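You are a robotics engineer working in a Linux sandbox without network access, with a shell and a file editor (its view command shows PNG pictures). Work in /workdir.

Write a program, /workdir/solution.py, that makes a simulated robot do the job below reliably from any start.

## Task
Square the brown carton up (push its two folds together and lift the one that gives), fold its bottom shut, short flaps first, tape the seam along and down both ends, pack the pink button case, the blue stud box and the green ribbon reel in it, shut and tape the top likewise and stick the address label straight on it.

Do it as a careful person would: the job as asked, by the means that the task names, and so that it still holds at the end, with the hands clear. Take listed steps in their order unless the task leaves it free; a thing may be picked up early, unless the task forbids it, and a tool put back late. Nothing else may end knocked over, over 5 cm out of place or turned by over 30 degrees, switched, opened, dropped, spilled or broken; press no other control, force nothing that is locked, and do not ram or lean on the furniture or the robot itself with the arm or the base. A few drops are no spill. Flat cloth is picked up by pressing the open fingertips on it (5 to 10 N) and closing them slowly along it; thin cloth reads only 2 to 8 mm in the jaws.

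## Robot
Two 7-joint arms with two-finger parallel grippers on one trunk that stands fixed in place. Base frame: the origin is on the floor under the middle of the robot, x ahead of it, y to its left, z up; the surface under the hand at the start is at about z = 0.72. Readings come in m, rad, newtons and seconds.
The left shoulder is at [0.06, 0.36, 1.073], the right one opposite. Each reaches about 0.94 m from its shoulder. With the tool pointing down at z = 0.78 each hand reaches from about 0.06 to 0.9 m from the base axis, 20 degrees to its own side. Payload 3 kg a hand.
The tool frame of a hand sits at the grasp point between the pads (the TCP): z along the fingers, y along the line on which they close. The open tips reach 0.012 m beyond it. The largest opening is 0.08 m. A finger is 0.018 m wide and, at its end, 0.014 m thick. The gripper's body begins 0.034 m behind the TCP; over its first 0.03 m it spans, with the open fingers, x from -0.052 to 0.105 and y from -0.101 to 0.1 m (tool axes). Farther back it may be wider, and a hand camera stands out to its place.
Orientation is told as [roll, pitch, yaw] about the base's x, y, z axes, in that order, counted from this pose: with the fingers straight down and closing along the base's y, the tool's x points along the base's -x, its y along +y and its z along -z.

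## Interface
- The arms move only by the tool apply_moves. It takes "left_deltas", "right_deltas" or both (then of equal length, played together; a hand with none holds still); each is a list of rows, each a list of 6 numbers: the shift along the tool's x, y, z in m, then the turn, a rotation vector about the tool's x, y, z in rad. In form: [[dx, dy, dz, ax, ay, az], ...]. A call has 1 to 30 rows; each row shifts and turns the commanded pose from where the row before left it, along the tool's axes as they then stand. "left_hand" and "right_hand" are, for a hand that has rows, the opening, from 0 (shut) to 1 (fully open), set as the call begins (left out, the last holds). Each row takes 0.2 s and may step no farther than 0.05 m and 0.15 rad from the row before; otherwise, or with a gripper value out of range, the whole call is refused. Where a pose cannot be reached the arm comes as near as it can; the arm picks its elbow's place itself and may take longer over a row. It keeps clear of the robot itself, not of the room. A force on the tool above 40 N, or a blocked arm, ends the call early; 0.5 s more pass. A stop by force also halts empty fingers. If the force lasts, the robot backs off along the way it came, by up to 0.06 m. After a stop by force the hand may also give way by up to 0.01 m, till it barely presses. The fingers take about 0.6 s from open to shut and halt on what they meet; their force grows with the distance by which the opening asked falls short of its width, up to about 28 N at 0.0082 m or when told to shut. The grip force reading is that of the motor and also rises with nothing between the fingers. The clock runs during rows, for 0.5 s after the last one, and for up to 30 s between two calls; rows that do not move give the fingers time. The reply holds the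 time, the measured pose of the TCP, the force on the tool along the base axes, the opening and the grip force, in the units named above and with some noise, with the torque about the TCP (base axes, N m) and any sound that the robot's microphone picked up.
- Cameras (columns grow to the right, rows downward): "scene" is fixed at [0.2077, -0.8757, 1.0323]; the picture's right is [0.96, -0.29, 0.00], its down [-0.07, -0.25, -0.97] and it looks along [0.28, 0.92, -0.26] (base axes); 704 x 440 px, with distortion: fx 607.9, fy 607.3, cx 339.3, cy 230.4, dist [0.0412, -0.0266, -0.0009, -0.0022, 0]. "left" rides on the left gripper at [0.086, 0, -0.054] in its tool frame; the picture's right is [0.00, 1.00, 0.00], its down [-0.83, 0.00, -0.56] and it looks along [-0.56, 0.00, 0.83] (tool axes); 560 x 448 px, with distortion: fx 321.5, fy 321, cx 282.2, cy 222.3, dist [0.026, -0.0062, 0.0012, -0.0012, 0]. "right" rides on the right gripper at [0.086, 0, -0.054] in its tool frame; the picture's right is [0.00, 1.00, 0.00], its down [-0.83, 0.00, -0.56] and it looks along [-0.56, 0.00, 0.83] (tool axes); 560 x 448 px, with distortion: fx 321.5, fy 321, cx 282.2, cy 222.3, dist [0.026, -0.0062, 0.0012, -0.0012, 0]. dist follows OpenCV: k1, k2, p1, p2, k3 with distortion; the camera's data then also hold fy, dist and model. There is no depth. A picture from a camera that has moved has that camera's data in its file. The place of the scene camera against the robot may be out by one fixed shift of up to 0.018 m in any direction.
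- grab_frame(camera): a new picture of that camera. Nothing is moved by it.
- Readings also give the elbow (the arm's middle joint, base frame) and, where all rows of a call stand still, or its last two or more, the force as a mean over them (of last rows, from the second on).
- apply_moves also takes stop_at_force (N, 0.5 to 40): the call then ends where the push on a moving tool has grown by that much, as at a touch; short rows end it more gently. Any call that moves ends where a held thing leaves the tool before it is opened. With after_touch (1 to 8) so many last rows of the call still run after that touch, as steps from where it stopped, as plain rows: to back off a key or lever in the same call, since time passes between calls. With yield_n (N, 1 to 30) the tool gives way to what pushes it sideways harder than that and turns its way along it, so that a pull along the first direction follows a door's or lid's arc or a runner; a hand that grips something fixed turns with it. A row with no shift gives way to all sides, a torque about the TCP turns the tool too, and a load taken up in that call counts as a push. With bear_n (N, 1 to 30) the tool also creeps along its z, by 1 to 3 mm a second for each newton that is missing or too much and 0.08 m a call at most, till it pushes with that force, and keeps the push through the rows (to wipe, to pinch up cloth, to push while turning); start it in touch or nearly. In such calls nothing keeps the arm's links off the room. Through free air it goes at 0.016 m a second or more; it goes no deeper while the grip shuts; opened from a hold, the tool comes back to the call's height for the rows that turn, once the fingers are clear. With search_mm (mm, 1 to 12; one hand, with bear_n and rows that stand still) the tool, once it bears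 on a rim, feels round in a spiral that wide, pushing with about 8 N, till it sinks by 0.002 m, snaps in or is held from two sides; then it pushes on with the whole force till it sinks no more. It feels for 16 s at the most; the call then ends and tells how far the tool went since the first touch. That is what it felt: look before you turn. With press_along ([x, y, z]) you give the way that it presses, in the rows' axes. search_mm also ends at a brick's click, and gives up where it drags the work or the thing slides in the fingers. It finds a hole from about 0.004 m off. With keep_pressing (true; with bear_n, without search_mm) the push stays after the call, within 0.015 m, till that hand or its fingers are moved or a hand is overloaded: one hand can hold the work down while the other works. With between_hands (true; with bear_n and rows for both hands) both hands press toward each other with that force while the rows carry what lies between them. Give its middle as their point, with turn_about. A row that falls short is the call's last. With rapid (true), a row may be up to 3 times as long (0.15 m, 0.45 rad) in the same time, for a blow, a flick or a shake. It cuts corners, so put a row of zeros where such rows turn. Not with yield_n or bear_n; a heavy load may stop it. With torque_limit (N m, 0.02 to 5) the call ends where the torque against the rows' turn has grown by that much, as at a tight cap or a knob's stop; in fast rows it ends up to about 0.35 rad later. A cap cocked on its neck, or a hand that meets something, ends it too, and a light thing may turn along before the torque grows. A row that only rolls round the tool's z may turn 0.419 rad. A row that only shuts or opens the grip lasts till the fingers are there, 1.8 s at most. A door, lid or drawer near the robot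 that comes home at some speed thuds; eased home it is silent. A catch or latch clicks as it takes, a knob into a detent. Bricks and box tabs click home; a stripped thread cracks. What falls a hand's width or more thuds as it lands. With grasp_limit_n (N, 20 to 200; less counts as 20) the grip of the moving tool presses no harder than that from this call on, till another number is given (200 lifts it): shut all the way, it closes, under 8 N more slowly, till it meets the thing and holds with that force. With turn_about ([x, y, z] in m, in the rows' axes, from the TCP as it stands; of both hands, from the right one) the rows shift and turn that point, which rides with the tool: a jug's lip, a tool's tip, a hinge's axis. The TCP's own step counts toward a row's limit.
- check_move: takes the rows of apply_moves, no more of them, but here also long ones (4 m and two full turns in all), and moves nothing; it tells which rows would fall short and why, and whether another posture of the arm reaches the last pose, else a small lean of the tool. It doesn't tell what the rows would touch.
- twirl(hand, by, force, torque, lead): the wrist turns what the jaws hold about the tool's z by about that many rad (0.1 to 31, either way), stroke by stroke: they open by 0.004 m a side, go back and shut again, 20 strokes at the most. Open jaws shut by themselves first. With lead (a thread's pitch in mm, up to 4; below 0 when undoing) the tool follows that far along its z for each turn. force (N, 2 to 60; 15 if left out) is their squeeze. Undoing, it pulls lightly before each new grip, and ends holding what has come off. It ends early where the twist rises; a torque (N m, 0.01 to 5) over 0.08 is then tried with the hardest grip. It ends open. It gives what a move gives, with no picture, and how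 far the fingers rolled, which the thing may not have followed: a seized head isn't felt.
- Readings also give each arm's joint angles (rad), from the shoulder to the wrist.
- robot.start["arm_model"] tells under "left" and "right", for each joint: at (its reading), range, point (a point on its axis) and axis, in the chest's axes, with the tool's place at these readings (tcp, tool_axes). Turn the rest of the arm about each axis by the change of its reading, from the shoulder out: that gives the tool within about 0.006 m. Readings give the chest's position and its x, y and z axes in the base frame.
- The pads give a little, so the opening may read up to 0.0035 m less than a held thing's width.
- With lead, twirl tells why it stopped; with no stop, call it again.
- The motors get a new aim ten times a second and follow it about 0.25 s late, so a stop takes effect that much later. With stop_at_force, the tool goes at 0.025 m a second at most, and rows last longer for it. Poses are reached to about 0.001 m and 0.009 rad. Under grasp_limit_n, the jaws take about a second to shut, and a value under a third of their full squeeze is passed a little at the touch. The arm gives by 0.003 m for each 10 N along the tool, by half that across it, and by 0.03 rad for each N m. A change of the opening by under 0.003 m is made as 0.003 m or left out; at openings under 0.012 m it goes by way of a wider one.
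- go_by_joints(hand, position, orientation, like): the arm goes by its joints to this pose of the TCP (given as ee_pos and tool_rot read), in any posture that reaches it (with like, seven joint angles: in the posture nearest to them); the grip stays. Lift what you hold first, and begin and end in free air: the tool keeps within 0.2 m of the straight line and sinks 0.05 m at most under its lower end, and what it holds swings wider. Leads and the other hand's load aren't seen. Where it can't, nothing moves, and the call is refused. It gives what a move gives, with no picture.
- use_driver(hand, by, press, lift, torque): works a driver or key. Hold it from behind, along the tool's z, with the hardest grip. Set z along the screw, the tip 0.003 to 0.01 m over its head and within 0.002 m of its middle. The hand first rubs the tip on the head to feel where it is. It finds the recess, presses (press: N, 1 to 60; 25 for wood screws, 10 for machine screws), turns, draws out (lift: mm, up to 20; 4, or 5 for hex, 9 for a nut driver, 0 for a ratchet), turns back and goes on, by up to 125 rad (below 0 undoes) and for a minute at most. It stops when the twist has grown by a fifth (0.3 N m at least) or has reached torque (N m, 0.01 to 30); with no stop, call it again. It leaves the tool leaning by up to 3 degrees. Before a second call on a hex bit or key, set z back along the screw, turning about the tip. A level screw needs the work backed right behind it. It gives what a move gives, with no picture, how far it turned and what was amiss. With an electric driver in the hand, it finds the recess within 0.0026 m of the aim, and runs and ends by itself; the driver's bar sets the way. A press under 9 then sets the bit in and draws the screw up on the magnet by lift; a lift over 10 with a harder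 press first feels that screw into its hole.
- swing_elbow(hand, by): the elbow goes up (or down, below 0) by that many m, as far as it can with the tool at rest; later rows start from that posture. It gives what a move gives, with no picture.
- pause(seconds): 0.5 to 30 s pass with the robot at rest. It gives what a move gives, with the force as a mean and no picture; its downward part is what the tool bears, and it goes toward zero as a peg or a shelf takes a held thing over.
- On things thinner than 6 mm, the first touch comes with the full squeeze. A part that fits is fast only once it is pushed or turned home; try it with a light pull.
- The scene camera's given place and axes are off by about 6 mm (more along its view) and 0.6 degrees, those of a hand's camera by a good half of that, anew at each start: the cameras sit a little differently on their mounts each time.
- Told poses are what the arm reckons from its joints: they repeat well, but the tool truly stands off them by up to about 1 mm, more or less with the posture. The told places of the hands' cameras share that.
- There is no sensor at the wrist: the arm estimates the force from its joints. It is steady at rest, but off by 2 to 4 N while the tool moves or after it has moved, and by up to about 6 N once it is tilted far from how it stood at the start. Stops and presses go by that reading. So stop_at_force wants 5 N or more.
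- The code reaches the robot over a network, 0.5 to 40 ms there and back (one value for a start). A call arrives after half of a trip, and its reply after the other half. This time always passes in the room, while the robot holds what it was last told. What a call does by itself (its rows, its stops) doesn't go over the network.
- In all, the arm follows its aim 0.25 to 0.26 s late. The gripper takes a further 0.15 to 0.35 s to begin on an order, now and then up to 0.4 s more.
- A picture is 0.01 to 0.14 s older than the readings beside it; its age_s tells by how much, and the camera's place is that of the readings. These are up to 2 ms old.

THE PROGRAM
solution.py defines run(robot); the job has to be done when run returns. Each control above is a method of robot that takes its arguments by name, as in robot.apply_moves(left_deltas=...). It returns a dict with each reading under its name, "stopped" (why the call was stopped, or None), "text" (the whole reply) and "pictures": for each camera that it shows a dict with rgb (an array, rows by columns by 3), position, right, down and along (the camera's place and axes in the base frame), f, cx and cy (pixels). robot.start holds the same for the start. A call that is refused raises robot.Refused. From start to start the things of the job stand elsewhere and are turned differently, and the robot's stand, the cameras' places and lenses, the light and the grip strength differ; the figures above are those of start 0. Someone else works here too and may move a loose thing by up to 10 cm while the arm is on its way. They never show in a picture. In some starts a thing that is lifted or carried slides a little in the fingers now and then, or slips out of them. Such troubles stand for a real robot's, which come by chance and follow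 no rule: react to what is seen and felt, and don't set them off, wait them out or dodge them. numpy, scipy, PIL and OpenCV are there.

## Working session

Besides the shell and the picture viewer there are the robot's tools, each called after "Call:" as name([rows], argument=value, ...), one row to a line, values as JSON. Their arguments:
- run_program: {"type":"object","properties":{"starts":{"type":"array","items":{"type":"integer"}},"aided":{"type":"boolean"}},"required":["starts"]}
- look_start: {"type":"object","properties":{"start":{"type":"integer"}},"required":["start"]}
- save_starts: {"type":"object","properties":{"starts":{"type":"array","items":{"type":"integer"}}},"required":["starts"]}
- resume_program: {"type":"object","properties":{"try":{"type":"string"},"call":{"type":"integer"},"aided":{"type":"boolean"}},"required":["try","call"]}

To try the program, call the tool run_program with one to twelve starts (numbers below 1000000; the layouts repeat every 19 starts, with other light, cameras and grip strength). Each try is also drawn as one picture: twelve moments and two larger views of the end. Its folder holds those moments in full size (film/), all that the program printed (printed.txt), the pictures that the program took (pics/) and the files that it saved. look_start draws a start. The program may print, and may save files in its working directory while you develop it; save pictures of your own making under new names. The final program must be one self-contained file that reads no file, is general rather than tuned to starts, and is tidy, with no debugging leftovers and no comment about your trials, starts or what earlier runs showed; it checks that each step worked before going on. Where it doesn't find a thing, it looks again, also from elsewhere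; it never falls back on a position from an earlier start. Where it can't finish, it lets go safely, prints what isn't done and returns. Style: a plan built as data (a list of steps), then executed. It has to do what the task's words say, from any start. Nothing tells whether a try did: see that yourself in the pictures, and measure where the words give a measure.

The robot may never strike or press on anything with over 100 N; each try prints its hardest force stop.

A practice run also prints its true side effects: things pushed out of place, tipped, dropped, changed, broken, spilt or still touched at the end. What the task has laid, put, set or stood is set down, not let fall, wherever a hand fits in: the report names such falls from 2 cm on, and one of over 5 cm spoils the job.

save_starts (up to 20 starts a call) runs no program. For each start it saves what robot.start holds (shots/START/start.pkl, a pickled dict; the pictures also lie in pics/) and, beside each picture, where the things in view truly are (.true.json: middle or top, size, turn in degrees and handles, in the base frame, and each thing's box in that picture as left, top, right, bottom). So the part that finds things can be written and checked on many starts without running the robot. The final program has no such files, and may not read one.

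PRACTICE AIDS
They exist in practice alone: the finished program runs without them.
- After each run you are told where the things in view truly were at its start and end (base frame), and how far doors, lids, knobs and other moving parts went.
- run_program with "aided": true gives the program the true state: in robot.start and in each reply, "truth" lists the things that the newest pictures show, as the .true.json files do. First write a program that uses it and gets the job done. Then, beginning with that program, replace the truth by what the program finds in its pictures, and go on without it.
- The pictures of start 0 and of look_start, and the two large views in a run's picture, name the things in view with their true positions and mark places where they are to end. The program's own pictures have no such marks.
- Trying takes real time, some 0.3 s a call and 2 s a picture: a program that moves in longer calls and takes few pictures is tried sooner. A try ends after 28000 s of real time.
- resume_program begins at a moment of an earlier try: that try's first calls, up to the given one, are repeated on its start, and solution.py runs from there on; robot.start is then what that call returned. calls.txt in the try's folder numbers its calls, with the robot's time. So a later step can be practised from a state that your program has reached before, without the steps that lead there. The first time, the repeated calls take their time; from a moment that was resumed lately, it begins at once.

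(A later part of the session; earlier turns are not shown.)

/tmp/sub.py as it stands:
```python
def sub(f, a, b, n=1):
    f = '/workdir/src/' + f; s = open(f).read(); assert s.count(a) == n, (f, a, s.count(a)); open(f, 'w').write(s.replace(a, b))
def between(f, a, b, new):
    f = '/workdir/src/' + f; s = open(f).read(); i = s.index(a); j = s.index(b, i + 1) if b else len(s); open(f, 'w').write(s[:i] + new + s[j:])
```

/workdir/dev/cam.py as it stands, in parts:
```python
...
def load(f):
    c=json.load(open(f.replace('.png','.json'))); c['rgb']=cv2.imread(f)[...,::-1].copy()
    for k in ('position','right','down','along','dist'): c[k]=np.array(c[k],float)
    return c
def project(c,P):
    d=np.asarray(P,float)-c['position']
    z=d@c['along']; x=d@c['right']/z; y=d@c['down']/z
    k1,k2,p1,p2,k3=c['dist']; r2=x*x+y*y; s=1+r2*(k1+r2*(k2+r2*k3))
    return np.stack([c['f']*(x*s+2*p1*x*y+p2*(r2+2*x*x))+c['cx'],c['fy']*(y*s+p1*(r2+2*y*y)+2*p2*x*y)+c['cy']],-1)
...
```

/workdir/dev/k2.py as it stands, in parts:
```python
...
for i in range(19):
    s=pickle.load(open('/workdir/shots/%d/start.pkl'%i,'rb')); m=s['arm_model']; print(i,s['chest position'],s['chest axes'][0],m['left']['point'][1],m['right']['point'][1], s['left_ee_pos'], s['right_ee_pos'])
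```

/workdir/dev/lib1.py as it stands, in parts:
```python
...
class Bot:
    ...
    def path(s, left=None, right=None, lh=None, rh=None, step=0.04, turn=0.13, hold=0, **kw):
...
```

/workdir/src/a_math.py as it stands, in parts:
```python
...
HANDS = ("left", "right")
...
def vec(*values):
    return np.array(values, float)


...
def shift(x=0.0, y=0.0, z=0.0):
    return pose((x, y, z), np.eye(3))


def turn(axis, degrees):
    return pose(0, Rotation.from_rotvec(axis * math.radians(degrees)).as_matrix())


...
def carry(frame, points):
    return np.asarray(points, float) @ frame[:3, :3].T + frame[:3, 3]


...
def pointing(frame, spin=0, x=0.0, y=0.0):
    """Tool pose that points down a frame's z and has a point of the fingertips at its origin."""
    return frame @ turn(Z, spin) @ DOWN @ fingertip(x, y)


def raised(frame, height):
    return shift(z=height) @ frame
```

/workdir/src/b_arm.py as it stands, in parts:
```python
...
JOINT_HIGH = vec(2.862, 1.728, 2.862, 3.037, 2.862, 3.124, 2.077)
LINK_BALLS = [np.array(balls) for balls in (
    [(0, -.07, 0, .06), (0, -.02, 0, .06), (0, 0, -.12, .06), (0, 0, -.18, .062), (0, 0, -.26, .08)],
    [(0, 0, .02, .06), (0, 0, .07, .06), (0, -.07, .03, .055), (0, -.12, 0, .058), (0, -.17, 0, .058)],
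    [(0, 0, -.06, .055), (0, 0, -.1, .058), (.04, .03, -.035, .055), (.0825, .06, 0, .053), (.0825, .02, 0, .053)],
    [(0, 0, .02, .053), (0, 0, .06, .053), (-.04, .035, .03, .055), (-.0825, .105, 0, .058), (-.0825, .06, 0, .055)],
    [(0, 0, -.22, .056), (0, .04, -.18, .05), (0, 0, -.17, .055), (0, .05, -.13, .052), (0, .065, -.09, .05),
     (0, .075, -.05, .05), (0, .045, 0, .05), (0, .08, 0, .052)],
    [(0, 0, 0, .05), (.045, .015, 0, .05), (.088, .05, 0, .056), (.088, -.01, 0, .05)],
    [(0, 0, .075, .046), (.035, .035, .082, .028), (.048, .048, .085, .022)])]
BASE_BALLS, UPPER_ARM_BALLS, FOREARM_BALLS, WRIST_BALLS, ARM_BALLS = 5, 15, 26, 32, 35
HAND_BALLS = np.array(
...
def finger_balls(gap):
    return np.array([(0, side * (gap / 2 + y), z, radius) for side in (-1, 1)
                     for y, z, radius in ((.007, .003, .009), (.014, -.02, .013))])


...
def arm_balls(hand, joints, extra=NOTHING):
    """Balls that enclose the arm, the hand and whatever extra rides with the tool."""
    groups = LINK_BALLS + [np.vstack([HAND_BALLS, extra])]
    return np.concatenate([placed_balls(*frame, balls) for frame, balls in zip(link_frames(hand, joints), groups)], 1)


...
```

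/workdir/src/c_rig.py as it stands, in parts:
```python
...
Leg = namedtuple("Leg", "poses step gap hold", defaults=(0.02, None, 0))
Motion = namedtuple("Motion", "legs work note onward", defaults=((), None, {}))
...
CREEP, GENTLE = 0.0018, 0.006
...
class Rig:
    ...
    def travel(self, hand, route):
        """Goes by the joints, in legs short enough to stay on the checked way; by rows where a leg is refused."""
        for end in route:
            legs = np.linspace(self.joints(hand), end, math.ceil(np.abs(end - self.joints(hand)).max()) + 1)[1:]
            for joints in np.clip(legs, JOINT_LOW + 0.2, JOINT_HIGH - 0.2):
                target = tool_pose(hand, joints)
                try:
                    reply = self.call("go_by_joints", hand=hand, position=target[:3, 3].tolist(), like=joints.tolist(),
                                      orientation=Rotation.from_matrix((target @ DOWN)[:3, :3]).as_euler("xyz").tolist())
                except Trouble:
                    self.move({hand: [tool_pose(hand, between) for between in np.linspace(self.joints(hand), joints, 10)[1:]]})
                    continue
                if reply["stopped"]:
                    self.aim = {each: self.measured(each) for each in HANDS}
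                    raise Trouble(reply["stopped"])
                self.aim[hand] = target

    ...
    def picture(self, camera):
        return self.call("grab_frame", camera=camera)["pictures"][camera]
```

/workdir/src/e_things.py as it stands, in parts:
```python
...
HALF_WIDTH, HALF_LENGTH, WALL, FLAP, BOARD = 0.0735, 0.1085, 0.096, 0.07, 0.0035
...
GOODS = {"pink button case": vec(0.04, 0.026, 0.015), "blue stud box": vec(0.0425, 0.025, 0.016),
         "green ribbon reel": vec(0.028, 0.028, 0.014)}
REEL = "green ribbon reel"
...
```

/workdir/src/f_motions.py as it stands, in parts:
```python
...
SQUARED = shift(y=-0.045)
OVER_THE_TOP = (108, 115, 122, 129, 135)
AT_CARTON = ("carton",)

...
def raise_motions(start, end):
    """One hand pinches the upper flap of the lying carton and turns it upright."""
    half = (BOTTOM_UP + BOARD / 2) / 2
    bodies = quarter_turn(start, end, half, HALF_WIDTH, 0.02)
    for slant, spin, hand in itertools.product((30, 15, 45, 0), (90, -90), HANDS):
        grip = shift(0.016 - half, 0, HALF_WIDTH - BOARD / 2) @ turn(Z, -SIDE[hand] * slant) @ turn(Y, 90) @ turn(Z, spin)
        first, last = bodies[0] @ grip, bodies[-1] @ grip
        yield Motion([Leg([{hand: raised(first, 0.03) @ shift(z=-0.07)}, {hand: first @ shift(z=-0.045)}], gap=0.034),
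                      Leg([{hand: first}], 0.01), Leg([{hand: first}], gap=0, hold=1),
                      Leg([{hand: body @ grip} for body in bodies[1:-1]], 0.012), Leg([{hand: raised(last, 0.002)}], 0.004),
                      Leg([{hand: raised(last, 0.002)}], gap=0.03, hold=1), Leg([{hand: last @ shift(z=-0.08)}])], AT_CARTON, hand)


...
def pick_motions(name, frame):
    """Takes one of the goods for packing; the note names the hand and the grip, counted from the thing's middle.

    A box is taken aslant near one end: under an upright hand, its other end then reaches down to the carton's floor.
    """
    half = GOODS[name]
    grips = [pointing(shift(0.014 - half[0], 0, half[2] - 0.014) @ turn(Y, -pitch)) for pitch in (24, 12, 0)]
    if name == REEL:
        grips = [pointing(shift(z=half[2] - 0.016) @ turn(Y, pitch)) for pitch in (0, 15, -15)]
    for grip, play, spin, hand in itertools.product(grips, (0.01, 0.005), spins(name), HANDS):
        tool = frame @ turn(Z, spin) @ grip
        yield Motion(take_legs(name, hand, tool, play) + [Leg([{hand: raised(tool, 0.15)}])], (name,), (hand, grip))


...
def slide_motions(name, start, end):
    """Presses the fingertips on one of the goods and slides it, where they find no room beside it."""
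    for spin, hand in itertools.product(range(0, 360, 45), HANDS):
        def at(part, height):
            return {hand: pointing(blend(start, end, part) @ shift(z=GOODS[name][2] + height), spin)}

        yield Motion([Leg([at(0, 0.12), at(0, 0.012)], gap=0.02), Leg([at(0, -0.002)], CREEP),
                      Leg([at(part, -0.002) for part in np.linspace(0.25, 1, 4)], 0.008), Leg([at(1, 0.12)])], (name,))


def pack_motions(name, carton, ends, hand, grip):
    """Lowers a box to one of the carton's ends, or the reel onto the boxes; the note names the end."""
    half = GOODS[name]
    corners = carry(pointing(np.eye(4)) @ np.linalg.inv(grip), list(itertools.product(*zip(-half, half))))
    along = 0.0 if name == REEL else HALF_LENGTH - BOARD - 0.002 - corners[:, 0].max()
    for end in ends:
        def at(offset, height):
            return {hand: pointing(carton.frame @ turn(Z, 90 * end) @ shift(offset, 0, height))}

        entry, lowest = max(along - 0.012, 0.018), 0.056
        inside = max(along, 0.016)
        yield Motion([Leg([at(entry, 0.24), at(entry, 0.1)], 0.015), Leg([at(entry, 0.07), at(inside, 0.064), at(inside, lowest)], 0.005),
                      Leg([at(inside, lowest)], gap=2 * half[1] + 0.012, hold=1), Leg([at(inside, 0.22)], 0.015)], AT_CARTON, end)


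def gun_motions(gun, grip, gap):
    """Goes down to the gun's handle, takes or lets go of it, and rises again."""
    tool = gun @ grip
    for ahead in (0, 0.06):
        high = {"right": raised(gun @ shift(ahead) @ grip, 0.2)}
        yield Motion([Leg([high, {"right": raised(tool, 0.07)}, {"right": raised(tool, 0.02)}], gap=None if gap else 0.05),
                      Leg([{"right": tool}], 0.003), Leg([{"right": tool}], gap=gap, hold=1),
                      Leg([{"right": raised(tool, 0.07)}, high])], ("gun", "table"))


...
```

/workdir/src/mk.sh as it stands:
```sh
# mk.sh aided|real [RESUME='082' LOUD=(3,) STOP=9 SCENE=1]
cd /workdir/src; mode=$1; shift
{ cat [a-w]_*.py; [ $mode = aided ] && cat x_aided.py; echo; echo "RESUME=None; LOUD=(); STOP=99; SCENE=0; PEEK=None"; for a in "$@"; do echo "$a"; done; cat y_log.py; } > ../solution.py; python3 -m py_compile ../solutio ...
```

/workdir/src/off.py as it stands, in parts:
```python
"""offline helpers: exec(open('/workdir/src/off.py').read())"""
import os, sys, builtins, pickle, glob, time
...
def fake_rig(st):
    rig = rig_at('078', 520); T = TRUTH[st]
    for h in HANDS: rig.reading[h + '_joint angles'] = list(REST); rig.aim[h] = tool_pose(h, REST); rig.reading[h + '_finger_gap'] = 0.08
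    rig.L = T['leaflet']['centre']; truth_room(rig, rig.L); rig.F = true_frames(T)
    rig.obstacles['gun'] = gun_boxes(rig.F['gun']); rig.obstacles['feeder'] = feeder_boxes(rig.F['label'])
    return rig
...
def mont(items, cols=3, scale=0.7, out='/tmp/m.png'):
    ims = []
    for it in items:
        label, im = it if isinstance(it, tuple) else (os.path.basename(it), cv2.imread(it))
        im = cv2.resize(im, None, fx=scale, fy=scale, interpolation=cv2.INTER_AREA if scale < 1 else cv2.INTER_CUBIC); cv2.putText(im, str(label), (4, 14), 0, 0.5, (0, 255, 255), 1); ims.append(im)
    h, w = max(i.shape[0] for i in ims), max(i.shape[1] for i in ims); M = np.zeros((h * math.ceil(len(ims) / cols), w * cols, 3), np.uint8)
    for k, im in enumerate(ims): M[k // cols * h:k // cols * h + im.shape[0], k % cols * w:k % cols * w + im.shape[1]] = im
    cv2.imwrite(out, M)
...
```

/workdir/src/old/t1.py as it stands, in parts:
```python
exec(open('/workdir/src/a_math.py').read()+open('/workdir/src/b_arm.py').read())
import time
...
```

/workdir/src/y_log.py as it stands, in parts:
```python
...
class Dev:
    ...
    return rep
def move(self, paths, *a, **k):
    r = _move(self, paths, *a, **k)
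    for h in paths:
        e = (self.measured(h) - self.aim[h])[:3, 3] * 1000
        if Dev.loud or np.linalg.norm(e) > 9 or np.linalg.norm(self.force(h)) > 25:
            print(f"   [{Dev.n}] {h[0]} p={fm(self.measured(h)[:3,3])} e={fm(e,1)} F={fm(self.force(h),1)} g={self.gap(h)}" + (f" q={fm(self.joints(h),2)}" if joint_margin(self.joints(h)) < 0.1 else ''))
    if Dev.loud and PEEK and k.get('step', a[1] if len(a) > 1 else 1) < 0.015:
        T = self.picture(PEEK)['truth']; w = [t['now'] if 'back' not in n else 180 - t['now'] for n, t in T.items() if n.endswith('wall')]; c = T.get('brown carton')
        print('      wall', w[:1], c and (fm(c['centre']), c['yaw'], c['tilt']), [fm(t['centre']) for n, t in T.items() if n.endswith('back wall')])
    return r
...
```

Call:
run_program(starts=[9])

```text
start 9: the program ran to its end; ended at 19 s after 17 calls; force stops 0; side effects: none; picture: runs/086_start9/film.png
truly, at the start (base frame, m): brown carton middle [0.486, -0.144, 0.722], turned -63.0 degrees; pink button case middle [0.441, 0.038, 0.735], turned 51.0 degrees; brown carton inside top [0.448, -0.163, 0.793], turned -63.0 degrees; blue stud box middle [0.583, 0.06, 0.736], turned 79.0 degrees; green ribbon reel middle [0.469, 0.142, 0.734], turned -72.0 degrees; address label middle [0.703, 0.104, 0.795], turned -90.0 degrees; brown carton back wall middle [0.549, -0.269, 0.731], turned to 178.0 degrees (shut 90.0, open 0.0); brown carton back top flap middle [0.624, -0.231, 0.731], turned to 0.0 degrees (shut 90.0, open 0.0); brown carton back bottom flap middle [0.474, -0.307, 0.731], turned to 0.0 degrees (shut 90.0, open 0.0); label feeder middle [0.729, 0.104, 0.757], turned -90.0 degrees; red tape gun middle [0.534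, -0.49, 0.749], turned 9.0 degrees; leaflet middle [0.828, -0.256, 0.853], turned -94.0 degrees; brown carton front top flap middle [0.561, -0.106, 0.722], turned to 0.0 degrees (shut 90.0, open 0.0); brown carton front bottom flap middle [0.411, -0.182, 0.722], turned to 0.0 degrees (shut 90.0, open 0.0); brown carton left wall middle [0.47, -0.113, 0.728], turned to 2.0 degrees (shut 90.0, open 0.0); brown carton left top flap middle [0.541, -0.077, 0.728], turned to 0.0 degrees (shut 90.0, open 0.0)
truly, at the end (base frame, m): pink button case middle [0.441, 0.038, 0.735], turned 51.0 degrees; blue stud box middle [0.583, 0.06, 0.736], turned 79.0 degrees; green ribbon reel middle [0.469, 0.142, 0.734], turned -72.0 degrees; address label middle [0.703, 0.104, 0.795], turned -90.0 degrees; brown carton left top flap middle [0.541, -0.077, 0.728], turned to 0.0 degrees (shut 90.0, open 0.0); brown carton front top flap middle [0.561, -0.106, 0.722], turned to 0.0 degrees (shut 90.0, open 0.0); label feeder middle [0.729, 0.104, 0.757], turned -90.0 degrees; brown carton left wall middle [0.47, -0.113, 0.728], turned to 2.0 degrees (shut 90.0, open 0.0); brown carton left bottom flap middle [0.399, -0.149, 0.728], turned to 0.0 degrees (shut 90.0, open 0.0); brown carton back top flap middle [0.624, -0.231, 0.731], turned to 0.0 degrees (shut 90.0, open 0.0); brown carton front bottom flap middle [0.411, -0.182, 0.722], turned to 0.0 degrees (shut 90.0, open 0.0); brown carton back wall middle [0.549, -0.269, 0.731], turned to 178.0 degrees (shut 90.0, open 0.0); brown carton back bottom flap middle [0.474, -0.307, 0.731], turned to 0.0 degrees (shut 90.0, open 0.0); leaflet middle [0.828, -0.256, 0.853], turned -94.0 degrees
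truly, parts that move: brown carton back wall turns from 90 (shut) to 0 (open) degrees: 178 at the start, 178 to 178 on the way, 178 at the end; brown carton back top flap turns from 90 (shut) to 0 (open) degrees: 0 at the start, 0 to 0 on the way, 0 at the end; brown carton back bottom flap turns from 90 (shut) to 0 (open) degrees: 0 at the start, 0 to 0 on the way, 0 at the end; brown carton front top flap turns from 90 (shut) to 0 (open) degrees: 0 at the start, 0 to 0 on the way, 0 at the end; brown carton front bottom flap turns from 90 (shut) to 0 (open) degrees: 0 at the start, 0 to 0 on the way, 0 at the end; brown carton left wall turns from 90 (shut) to 0 (open) degrees: 2 at the start, 2 to 2 on the way, 2 at the end; brown carton left top flap turns from 90 (shut) to 0 (open) degrees: 0 at the start, 0 to 0 on the way, 0 at the end; brown carton left bottom flap turns from 90 (shut) to 0 (open) degrees: 0 at the start, 0 to 0 on the way, 0 at the end
0.4 [-0.3 -0.2  0.2] [-0.6  0.2  0. ] [-1.651 -1.096  2.175  1.813  0.895  0.899  1.508]
0.6 [-0.2 -0.4  0.3] [-0.4  0.1 -0.3] [-1.658 -1.107  2.185  1.806  0.902  0.892  1.508]
0.8 [-0.1 -0.4  0.2] [-0.6  0.2  0.4] [-1.665 -1.119  2.194  1.799  0.911  0.883  1.508]
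0.9 [-0.1 -0.4  0.8] [-0.4  0.   0.4] [-1.669 -1.124  2.199  1.796  0.915  0.88   1.506]
1.0 [ 0.  -0.3  0.5] [-0.1  1.2  0.6] [-1.672 -1.131  2.204  1.792  0.92   0.876  1.506]
there is no room for the hands
```

```bash
cd /workdir; ls runs/086_start9/pics; cat > /tmp/a.py <<'E'
exec(open('/workdir/src/off.py').read())
sys.path.insert(0,'/workdir/dev'); import cam
fs=sorted(glob.glob('/workdir/runs/086_start9/pics/*.png')); ims=[]
q=vec(-1.672,-1.131,2.204,1.792,0.92,0.876,1.506)
b=arm_balls('left',q,finger_balls(0.07))[0]
for f in fs[3:]:
    c=cam.load(f); im=cv2.resize(cv2.imread(f),None,fx=1.4,fy=1.4)
    for i,ball in enumerate(b):
        z=(ball[:3]-c['position'])@c['along']
        if z>0.1:
            u=cam.project(c,ball[:3])*1.4
            if np.abs(u).max()<3000: cv2.circle(im,tuple(int(x) for x in u),int(1.4*c['f']*ball[3]/z),(0,255,0),1); cv2.putText(im,str(i),tuple(int(x) for x in u),0,0.35,(0,0,255))
    ims.append((f[-12:],im))
mont(ims,cols=2,scale=1)
E
python3 /tmp/a.py
```

```text
000_left.json
000_left.png
000_right.json
000_right.png
000_scene.json
000_scene.png
011_scene.json
011_scene.png
016_right.json
016_right.png
019_right.json
019_right.png
```

View /tmp/m.png

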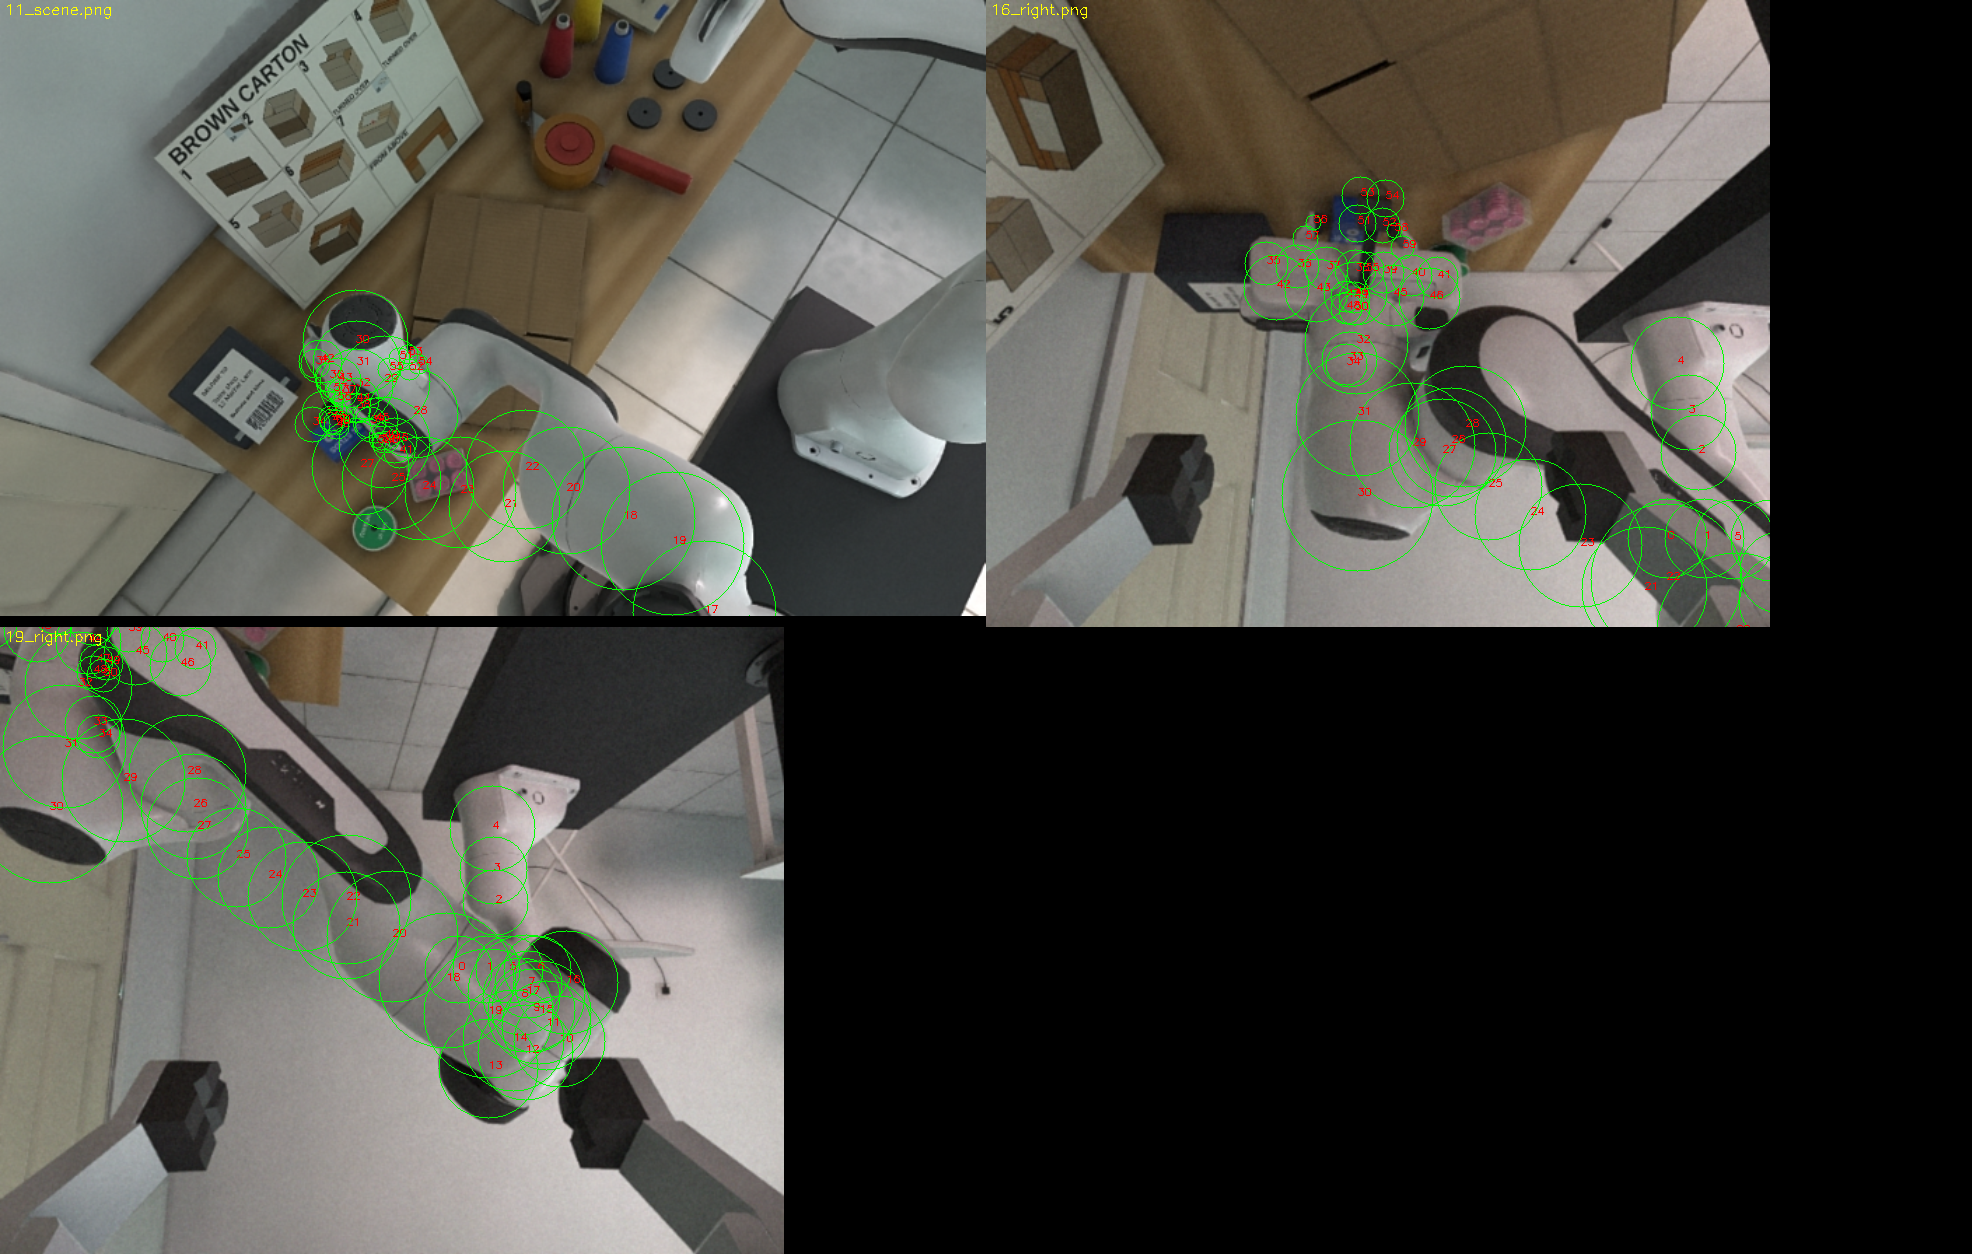

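```bash
cd /workdir; cat > /tmp/ov.py <<'E'
exec(open('/workdir/src/off.py').read())
sys.path.insert(0,'/workdir/dev'); import cam
ims=[]
for st in (9,4,11,16,8,2):
    s=pickle.load(open('/workdir/shots/%d/start.pkl'%st,'rb')); f='/workdir/shots/%d/pics/000_scene.png'%st
    c=cam.load(f); im=np.array(s['pictures']['scene']['rgb'])[...,::-1].copy()
    for h in HANDS:
        b=arm_balls(h,vec(*s[h+'_joint angles']),finger_balls(0.08))[0]
        for i,ball in enumerate(b[:35]):
            z=(ball[:3]-c['position'])@c['along']
            if z>0.1:
                u=cam.project(c,ball[:3])
                if np.abs(u).max()<3000: cv2.circle(im,tuple(int(x) for x in u),int(c['f']*ball[3]/z),(0,255,0) if h=='left' else (0,200,255),1); cv2.putText(im,str(i),tuple(int(x) for x in u),0,0.35,(0,0,255))
    ims.append((st,im))
mont(ims,cols=2,scale=1)
E
python3 /tmp/ov.py
```

```text
(no output)
```

View /tmp/m.png

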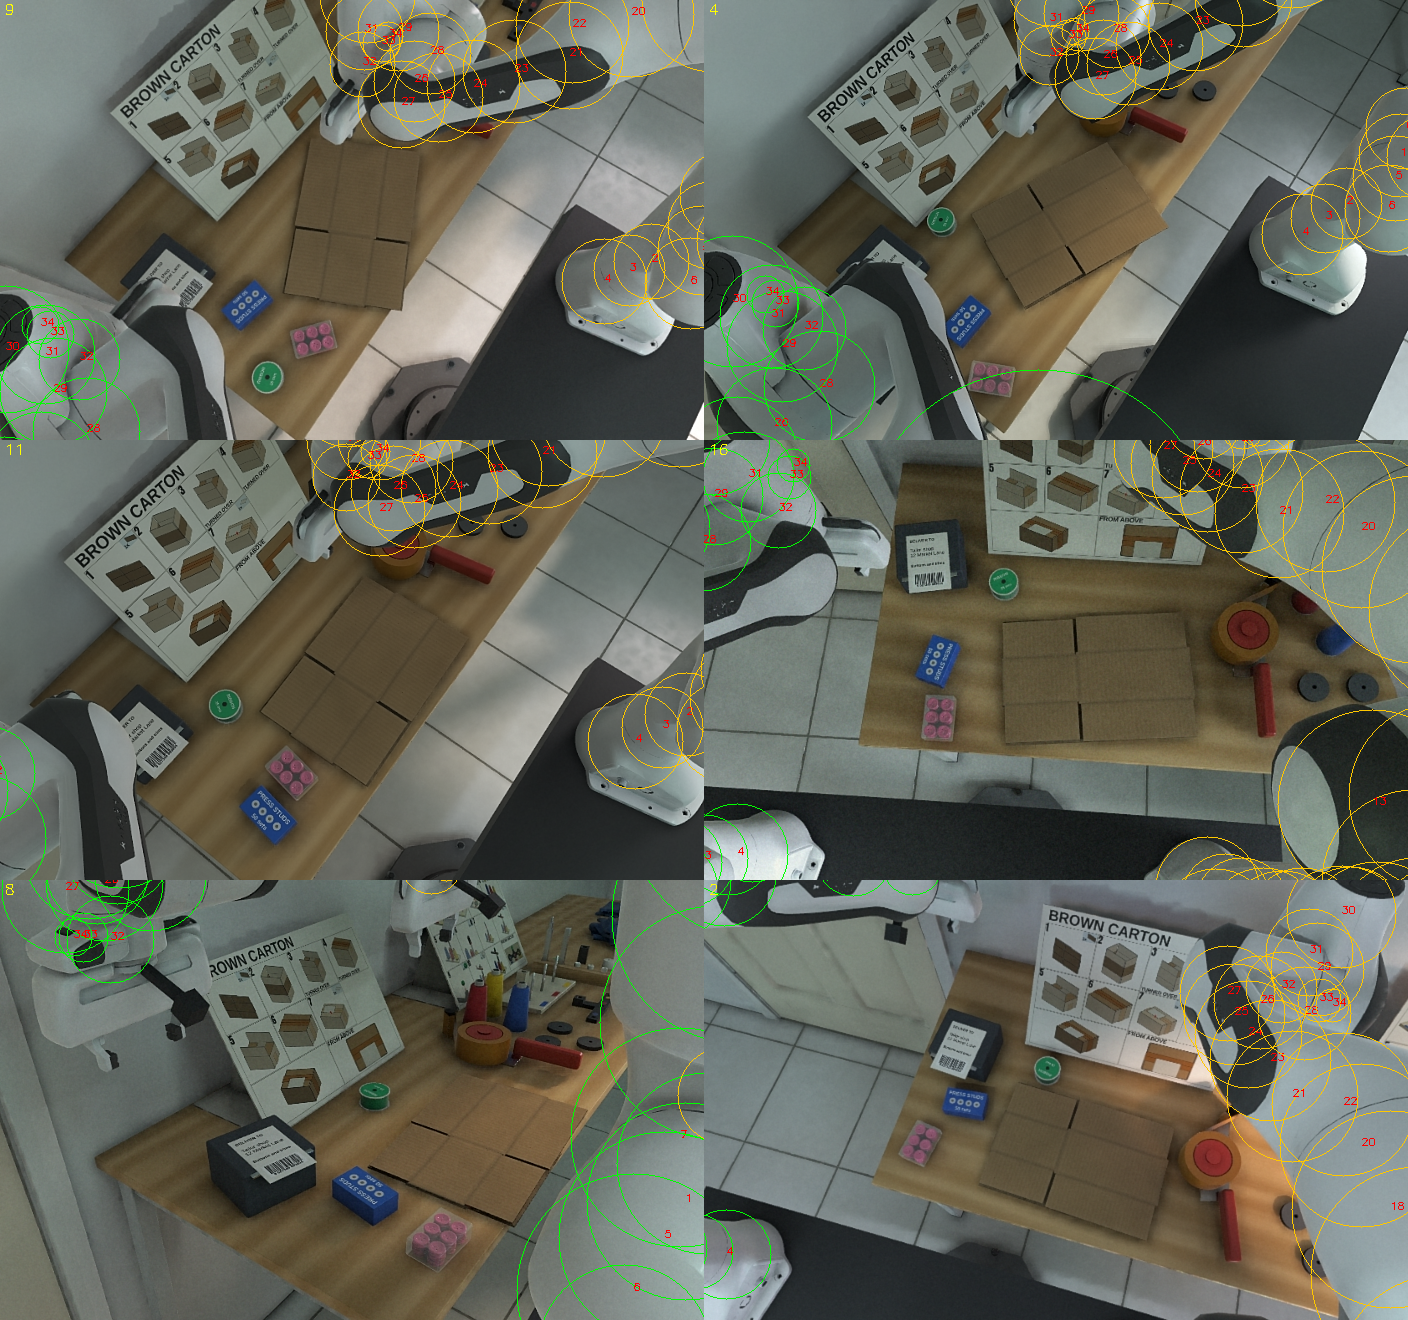

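```bash
cd /workdir; cat /tmp/sub.py; cat /tmp/t.py; python3 - <<'E'
exec(open('/tmp/sub.py').read())
sub('b_arm.py','''BASE_BALLS, UPPER''','''LINK_BALLS = {"right": LINK_BALLS,
              "left": [balls * ((1, 1, -1, 1) if index % 2 else (1, -1, 1, 1)) for index, balls in enumerate(LINK_BALLS)]}
BASE_BALLS, UPPER''')
sub('b_arm.py','LINK_BALLS = [np.array(balls) for balls in (','RIGHT_LINKS = [np.array(balls) for balls in (')
sub('b_arm.py','''LINK_BALLS = {"right": LINK_BALLS,''','''LINK_BALLS = {"right": RIGHT_LINKS,''')
sub('b_arm.py','in enumerate(LINK_BALLS)]}','in enumerate(RIGHT_LINKS)]}')
sub('b_arm.py','groups = LINK_BALLS + [','groups = LINK_BALLS[hand] + [')
E
python3 /tmp/a.py
```

```text
def sub(f, a, b, n=1):
    f = '/workdir/src/' + f; s = open(f).read(); assert s.count(a) == n, (f, a, s.count(a)); open(f, 'w').write(s.replace(a, b))
def between(f, a, b, new):
    f = '/workdir/src/' + f; s = open(f).read(); i = s.index(a); j = s.index(b, i + 1) if b else len(s); open(f, 'w').write(s[:i] + new + s[j:])
exec(open('/workdir/src/off.py').read())
for st in (range(int(sys.argv[1]),19,2) if len(sys.argv)<3 else map(int,sys.argv[1:])):
    rig=fake_rig(st); L=np.array(rig.L[:2]); t=time.time(); P=Planner(rig); rooms=[]
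    def bp(c,m,tr,f=P.best_place):
        fr,sw=f(c,m,tr); rooms.append(min(m(fr),*(P.attempt(x)[0] for x in tr(fr)))); return fr,sw
    P.best_place=bp
    try: pl,swept=P.places(rig.F['flat'],rig.F['gun'],rig.F['label'])
    except Trouble as e: print(st,e,rooms); continue
    t1=time.time()-t; out=[]
    job=Job.__new__(Job); job.rig=rig; job.where={}; job.places,job.swept=pl,swept
    for n in GOODS: job.note(n,rig.F[n])
    job.note('flat carton',rig.F['flat'])
    def act(name,motions):
        r,_,m=rig.choose(motions(job.where[name])); e=list(m.legs[-1].poses[-1].values())[0]
        out.append('%s %s->%s %s %d'%(name[:4],fm(job.where[name][:2,3]-L,2),fm(e[:2,3]-L,2),m.note or 'slide',1000*r)); return m
    job.act=act
    try: job.make_room()
    except Trouble as e: out.append(str(e))
    out.append(fm([1000*job.access(n) for n in GOODS],0))
    print(st,fm(L,2),'%.0fs %.0fs'%(t1,time.time()-t),'|',' | '.join('%s %d'%(fm(f[:2,3]-L,2),round(yaw_of(f))) for f in pl),'' if pl.flat is rig.F['flat'] else 'drag',fm(vec(*rooms)*1000,0),out,flush=True)
```

View /tmp/m.png

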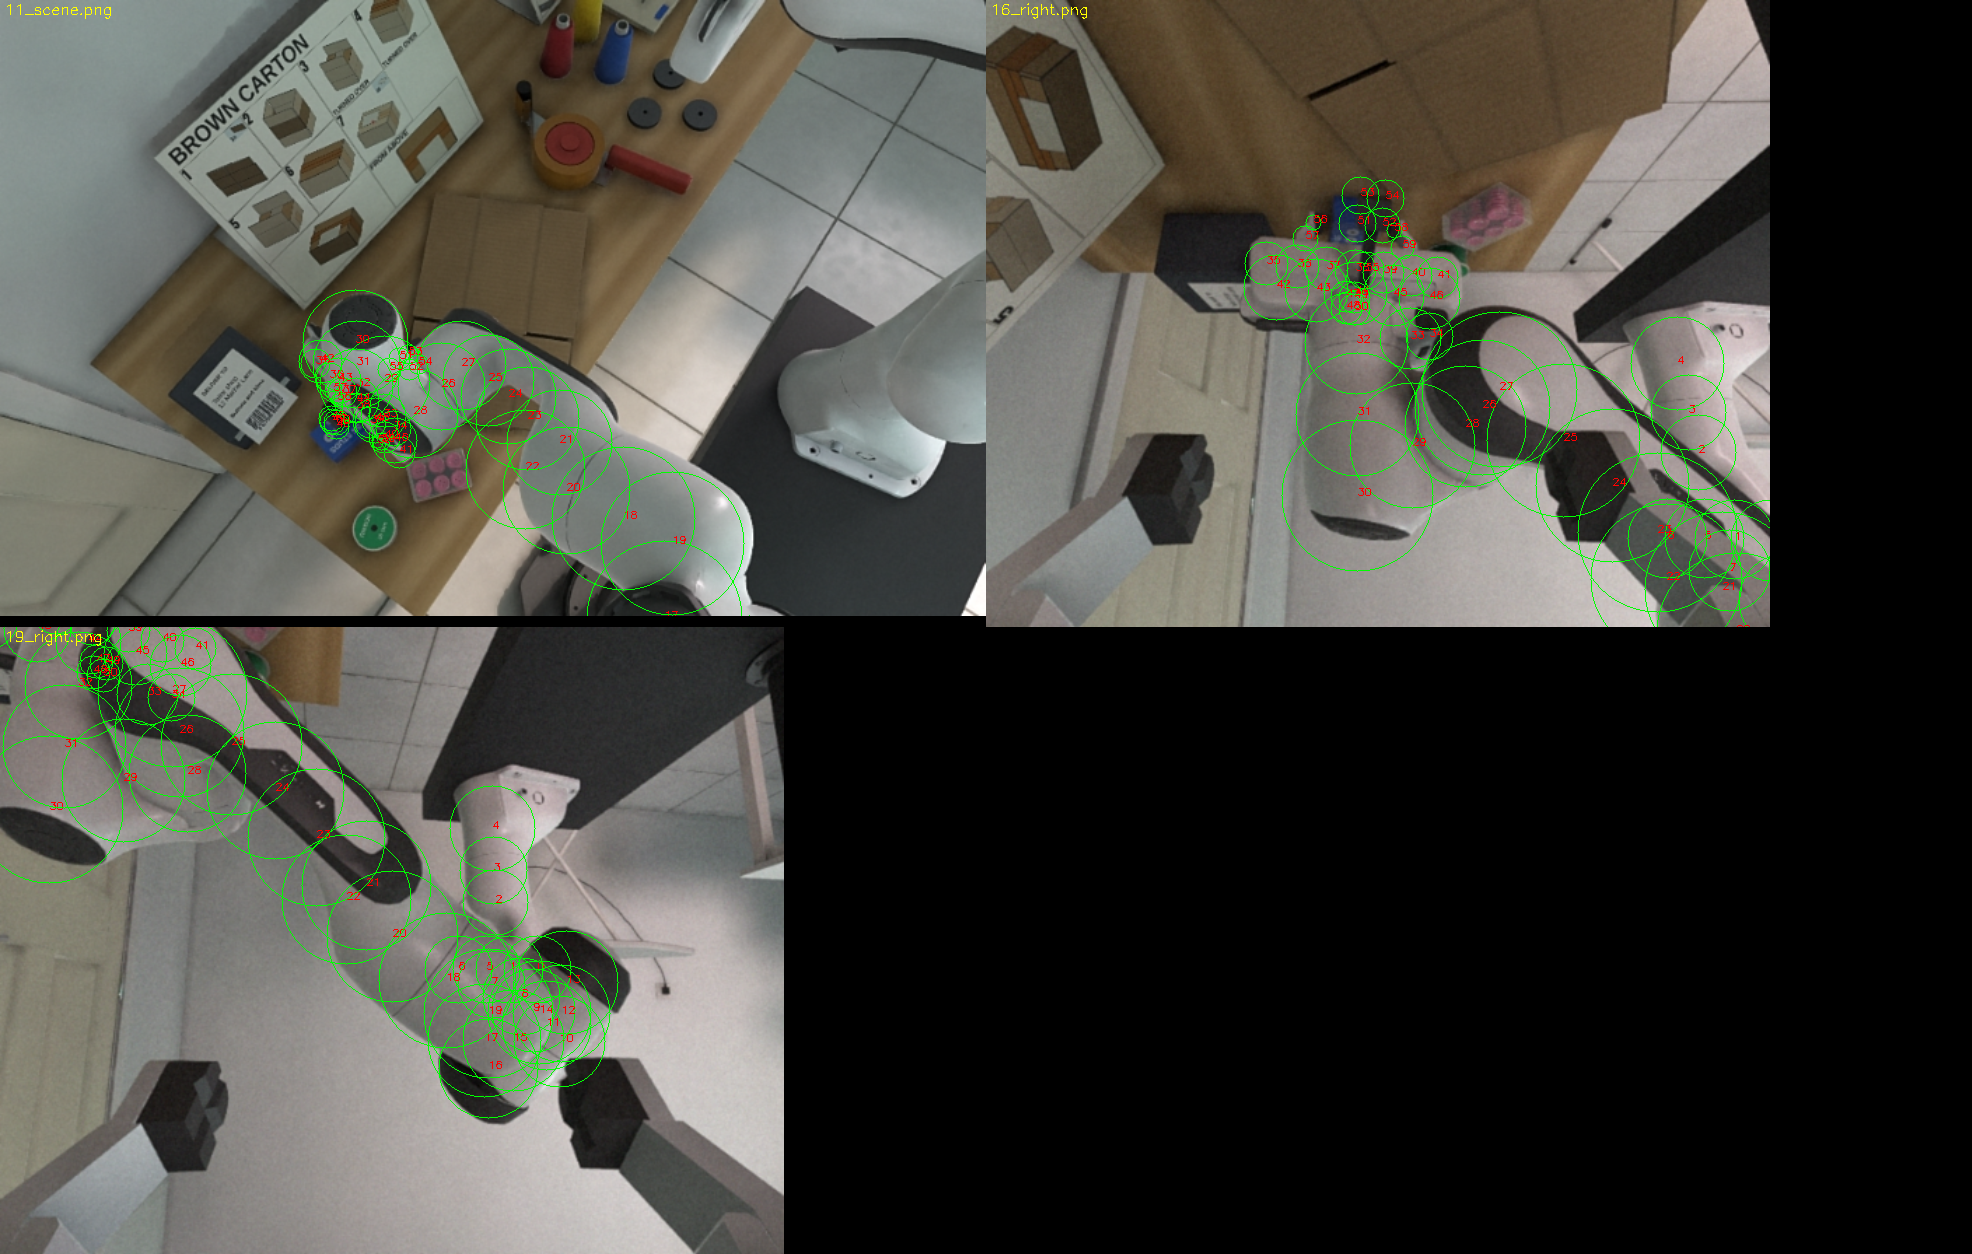

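```bash
cd /workdir; python3 - <<'E'
exec(open('/tmp/sub.py').read())
sub('b_arm.py','''[(0, 0, -.22, .056), (0, .04, -.18, .05), (0, 0, -.17, .055), (0, .05, -.13, .052), (0, .065, -.09, .05),
     (0, .075, -.05, .05)''','''[(0, 0, -.22, .056), (0, .047, -.18, .05), (0, 0, -.17, .055), (0, .062, -.135, .05), (0, .072, -.09, .048),
     (0, .078, -.05, .049)''')
sub('f_motions.py','(108, 115, 122, 129, 135)','(108, 115, 122, 130)')
sub('f_motions.py','''Leg([{hand: raised(last, 0.002)}], 0.004),
                      Leg([{hand: raised(last, 0.002)}], gap=0.03, hold=1)''','''Leg([{hand: last}], 0.004),
                      Leg([{hand: last}], gap=0.03, hold=1)''')
sub('f_motions.py','first, last = bodies[0] @ grip, bodies[-1] @ grip','first, last = bodies[0] @ grip, raised(bodies[-1] @ grip, 0.006)')
sub('f_motions.py','for pitch in (0, 15, -15)]','for pitch in (REEL_PITCH, 0, 22)]')
sub('f_motions.py','AT_CARTON = ','REEL_PITCH = 10\nAT_CARTON = ')
between('f_motions.py','def pack_motions','def gun_motions','''def pack_motions(name, carton, ends, hand, grip):
    """Lowers a box to one of the carton's ends, or the reel onto the boxes, between the short flaps' ways; the note names the end."""
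    half = GOODS[name]
    corners = carry(pointing(np.eye(4)) @ np.linalg.inv(grip), list(itertools.product(*zip(-half, half))))
    along = max(HALF_LENGTH - BOARD - 0.002 - corners[:, 0].max(), 0.016)
    entry, inside, pitch = (0.008, 0.001, REEL_PITCH) if name == REEL else (max(along - 0.012, 0.018), along, 0)
    for end in ends:
        def at(offset, height):
            return {hand: pointing(carton.frame @ turn(Z, 90 * end) @ shift(offset, 0, height) @ turn(Y, pitch))}

        yield Motion([Leg([at(entry, 0.24), at(entry, 0.1)], 0.015), Leg([at(entry, 0.072), at(inside, 0.066), at(inside, 0.06)], 0.005),
                      Leg([at(inside, 0.06)], gap=2 * half[1] + 0.012, hold=1), Leg([at(inside, 0.1), at(entry, 0.22)], 0.015)],
                     AT_CARTON, end)


''')
sub('f_motions.py','''Leg([at(0, -0.002)], CREEP),
                      Leg([at(part, -0.002) for part in np.linspace(0.25, 1, 4)], 0.008)''','''Leg([at(0, -0.0015)], CREEP),
                      Leg([at(part, -0.0015) for part in np.linspace(0.25, 1, 4)], 0.004)''')
E
export OMP_NUM_THREADS=1; (python3 /tmp/t.py 0 > /tmp/t0.txt 2>&1 &  python3 /tmp/t.py 1 > /tmp/t1.txt 2>&1; wait); cat /tmp/t0.txt /tmp/t1.txt | sort -n | cut -c1-330
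```

```text
0 0.74 -0.21 5s 6s | -0.37 0.11 3 | -0.34 0.03 -16 | -0.30 0.03 0 drag 23 30 19 ['28 20 9']
1 0.79 -0.16 5s 10s | -0.38 0.11 3 | -0.38 0.02 -19 | -0.34 0.02 0 drag 20 23 19 ['gree -0.19 0.06->-0.15 0.05 left 27', '34 25 11']
2 0.73 -0.22 21s 61s | -0.38 0.14 3 | -0.33 0.06 -16 | -0.29 0.06 0 drag 23 27 14 ['gree -0.15 0.15->-0.03 0.32 left 8', 'blue -0.27 0.29->-0.28 0.27 slide 9', 'there is no other place for them', '27 15 23']
3 0.74 -0.26 7s 11s | -0.37 0.13 3 | -0.34 0.03 -16 | -0.30 0.03 0 drag 21 18 19 ['pink -0.40 0.29->-0.43 0.34 left 21', 'blue -0.30 0.30->-0.30 0.32 slide 33', '24 20 9']
4 0.79 -0.16 5s 7s | -0.38 0.11 3 | -0.38 0.03 -19 | -0.34 0.03 0 drag 20 21 22 ['blue -0.31 0.30->-0.27 0.30 slide 14', '24 19 10']
5 0.74 -0.31 4s 9s | -0.40 0.11 7 | -0.34 0.04 -16 | -0.30 0.04 0  21 20 18 ['blue -0.26 0.28->-0.27 0.26 left 15', 'gree -0.19 0.14->-0.17 0.17 left 23', '21 11 20']
6 0.74 -0.16 5s 7s | -0.31 0.08 5 | -0.34 0.00 -16 | -0.30 0.00 0  26 20 17 ['blue -0.33 0.27->-0.27 0.33 slide 9', '35 12 10']
7 0.84 -0.20 8s 11s | -0.38 0.11 3 | -0.38 0.03 -22 | -0.34 0.03 0 drag 16 19 17 ['blue -0.33 0.27->-0.27 0.28 slide 9', '52 20 10']
8 0.74 -0.11 8s 20s | -0.37 0.09 3 | -0.34 -0.02 -16 | -0.30 -0.02 0 drag 19 26 23 ['pink -0.44 0.26->-0.44 0.28 left 25', 'blue -0.31 0.25->-0.33 0.28 left 25', 'gree -0.17 0.01->-0.17 0.10 left 31', '28 20 13']
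9 0.83 -0.26 7s 9s | -0.38 0.15 3 | -0.38 0.07 -19 | -0.34 0.07 0 drag 19 31 26 ['pink -0.39 0.29->-0.43 0.34 left 30', '41 11 40']
10 0.79 -0.31 5s 7s | -0.37 0.12 1 | -0.38 0.02 -19 | -0.34 0.02 0  20 19 16 ['blue -0.27 0.32->-0.26 0.32 slide 7', '24 23 9']
11 0.84 -0.21 8s 38s | -0.37 0.12 3 | -0.37 0.04 -22 | -0.33 0.04 0 drag 16 25 28 ['there is no other place for them', '-17 17 18']
12 0.84 -0.26 24s 29s | -0.37 0.12 3 | -0.36 0.04 -27 | -0.32 0.04 0 drag 20 18 21 ['pink -0.42 0.30->-0.44 0.32 left 38', 'gree -0.17 0.13->-0.16 0.12 left 24', '53 21 14']
13 0.84 -0.26 12s 16s | -0.37 0.12 3 | -0.36 0.03 -27 | -0.32 0.03 0 drag 19 19 20 ['pink -0.43 0.25->-0.45 0.33 left 29', 'blue -0.33 0.29->-0.31 0.31 slide 19', '37 26 15']
14 0.74 -0.21 5s 48s | -0.37 0.11 3 | -0.34 0.03 -16 | -0.30 0.03 0 drag 23 30 19 ['gree -0.15 0.07->-0.15 -0.19 slide 16', 'blue -0.27 0.27->-0.33 0.27 slide 9', 'blue -0.33 0.27->-0.29 0.28 left 16', '30 20 18']
15 0.74 -0.31 21s 62s | -0.37 0.16 3 | -0.34 0.05 -16 | -0.30 0.05 0 drag 19 25 11 ['pink -0.42 0.29->-0.18 -0.10 right 21', 'blue -0.30 0.30->-0.33 0.36 left 19', 'gree -0.17 0.10->-0.05 0.34 right 21', '12 26 23']
16 0.74 -0.16 5s 6s | -0.37 0.09 3 | -0.34 0.01 -16 | -0.30 0.01 0 drag 26 21 23 ['28 21 18']
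17 0.74 -0.21 22s 31s | -0.37 0.15 3 | -0.34 0.04 -16 | -0.30 0.04 0 drag 23 18 14 ['pink -0.44 0.32->-0.42 0.34 left 35', 'blue -0.32 0.27->-0.33 0.34 left 22', 'gree -0.17 0.08->-0.15 0.14 left 20', '19 21 14']
18 0.75 -0.24 5s 11s | -0.37 0.09 3 | -0.35 0.00 -16 | -0.31 0.00 0 drag 27 20 19 ['pink -0.38 0.24->-0.44 0.26 left 21', 'blue -0.30 0.30->-0.33 0.33 slide 9', 'gree -0.20 0.14->-0.18 0.16 left 26', '26 34 14']
```

```bash
cd /workdir; python3 - <<'E'
exec(open('/tmp/sub.py').read())
sub('y_log.py','''def move(self, paths, *a, **k):
    r =''','''def move(self, paths, *a, **k):
    n = max(map(len, paths.values()))
    if Dev.loud and PEEK and n > 1 and k.get('step', a[1] if len(a) > 1 else 1) < 0.015:
        for i in range(n): move(self, {h: p[min(i, len(p) - 1):][:1] for h, p in paths.items()}, *a, **k)
        return
    r =''')
E
bash src/mk.sh aided "LOUD=(10,)" "PEEK='scene'"
```

```text
(no output)
```

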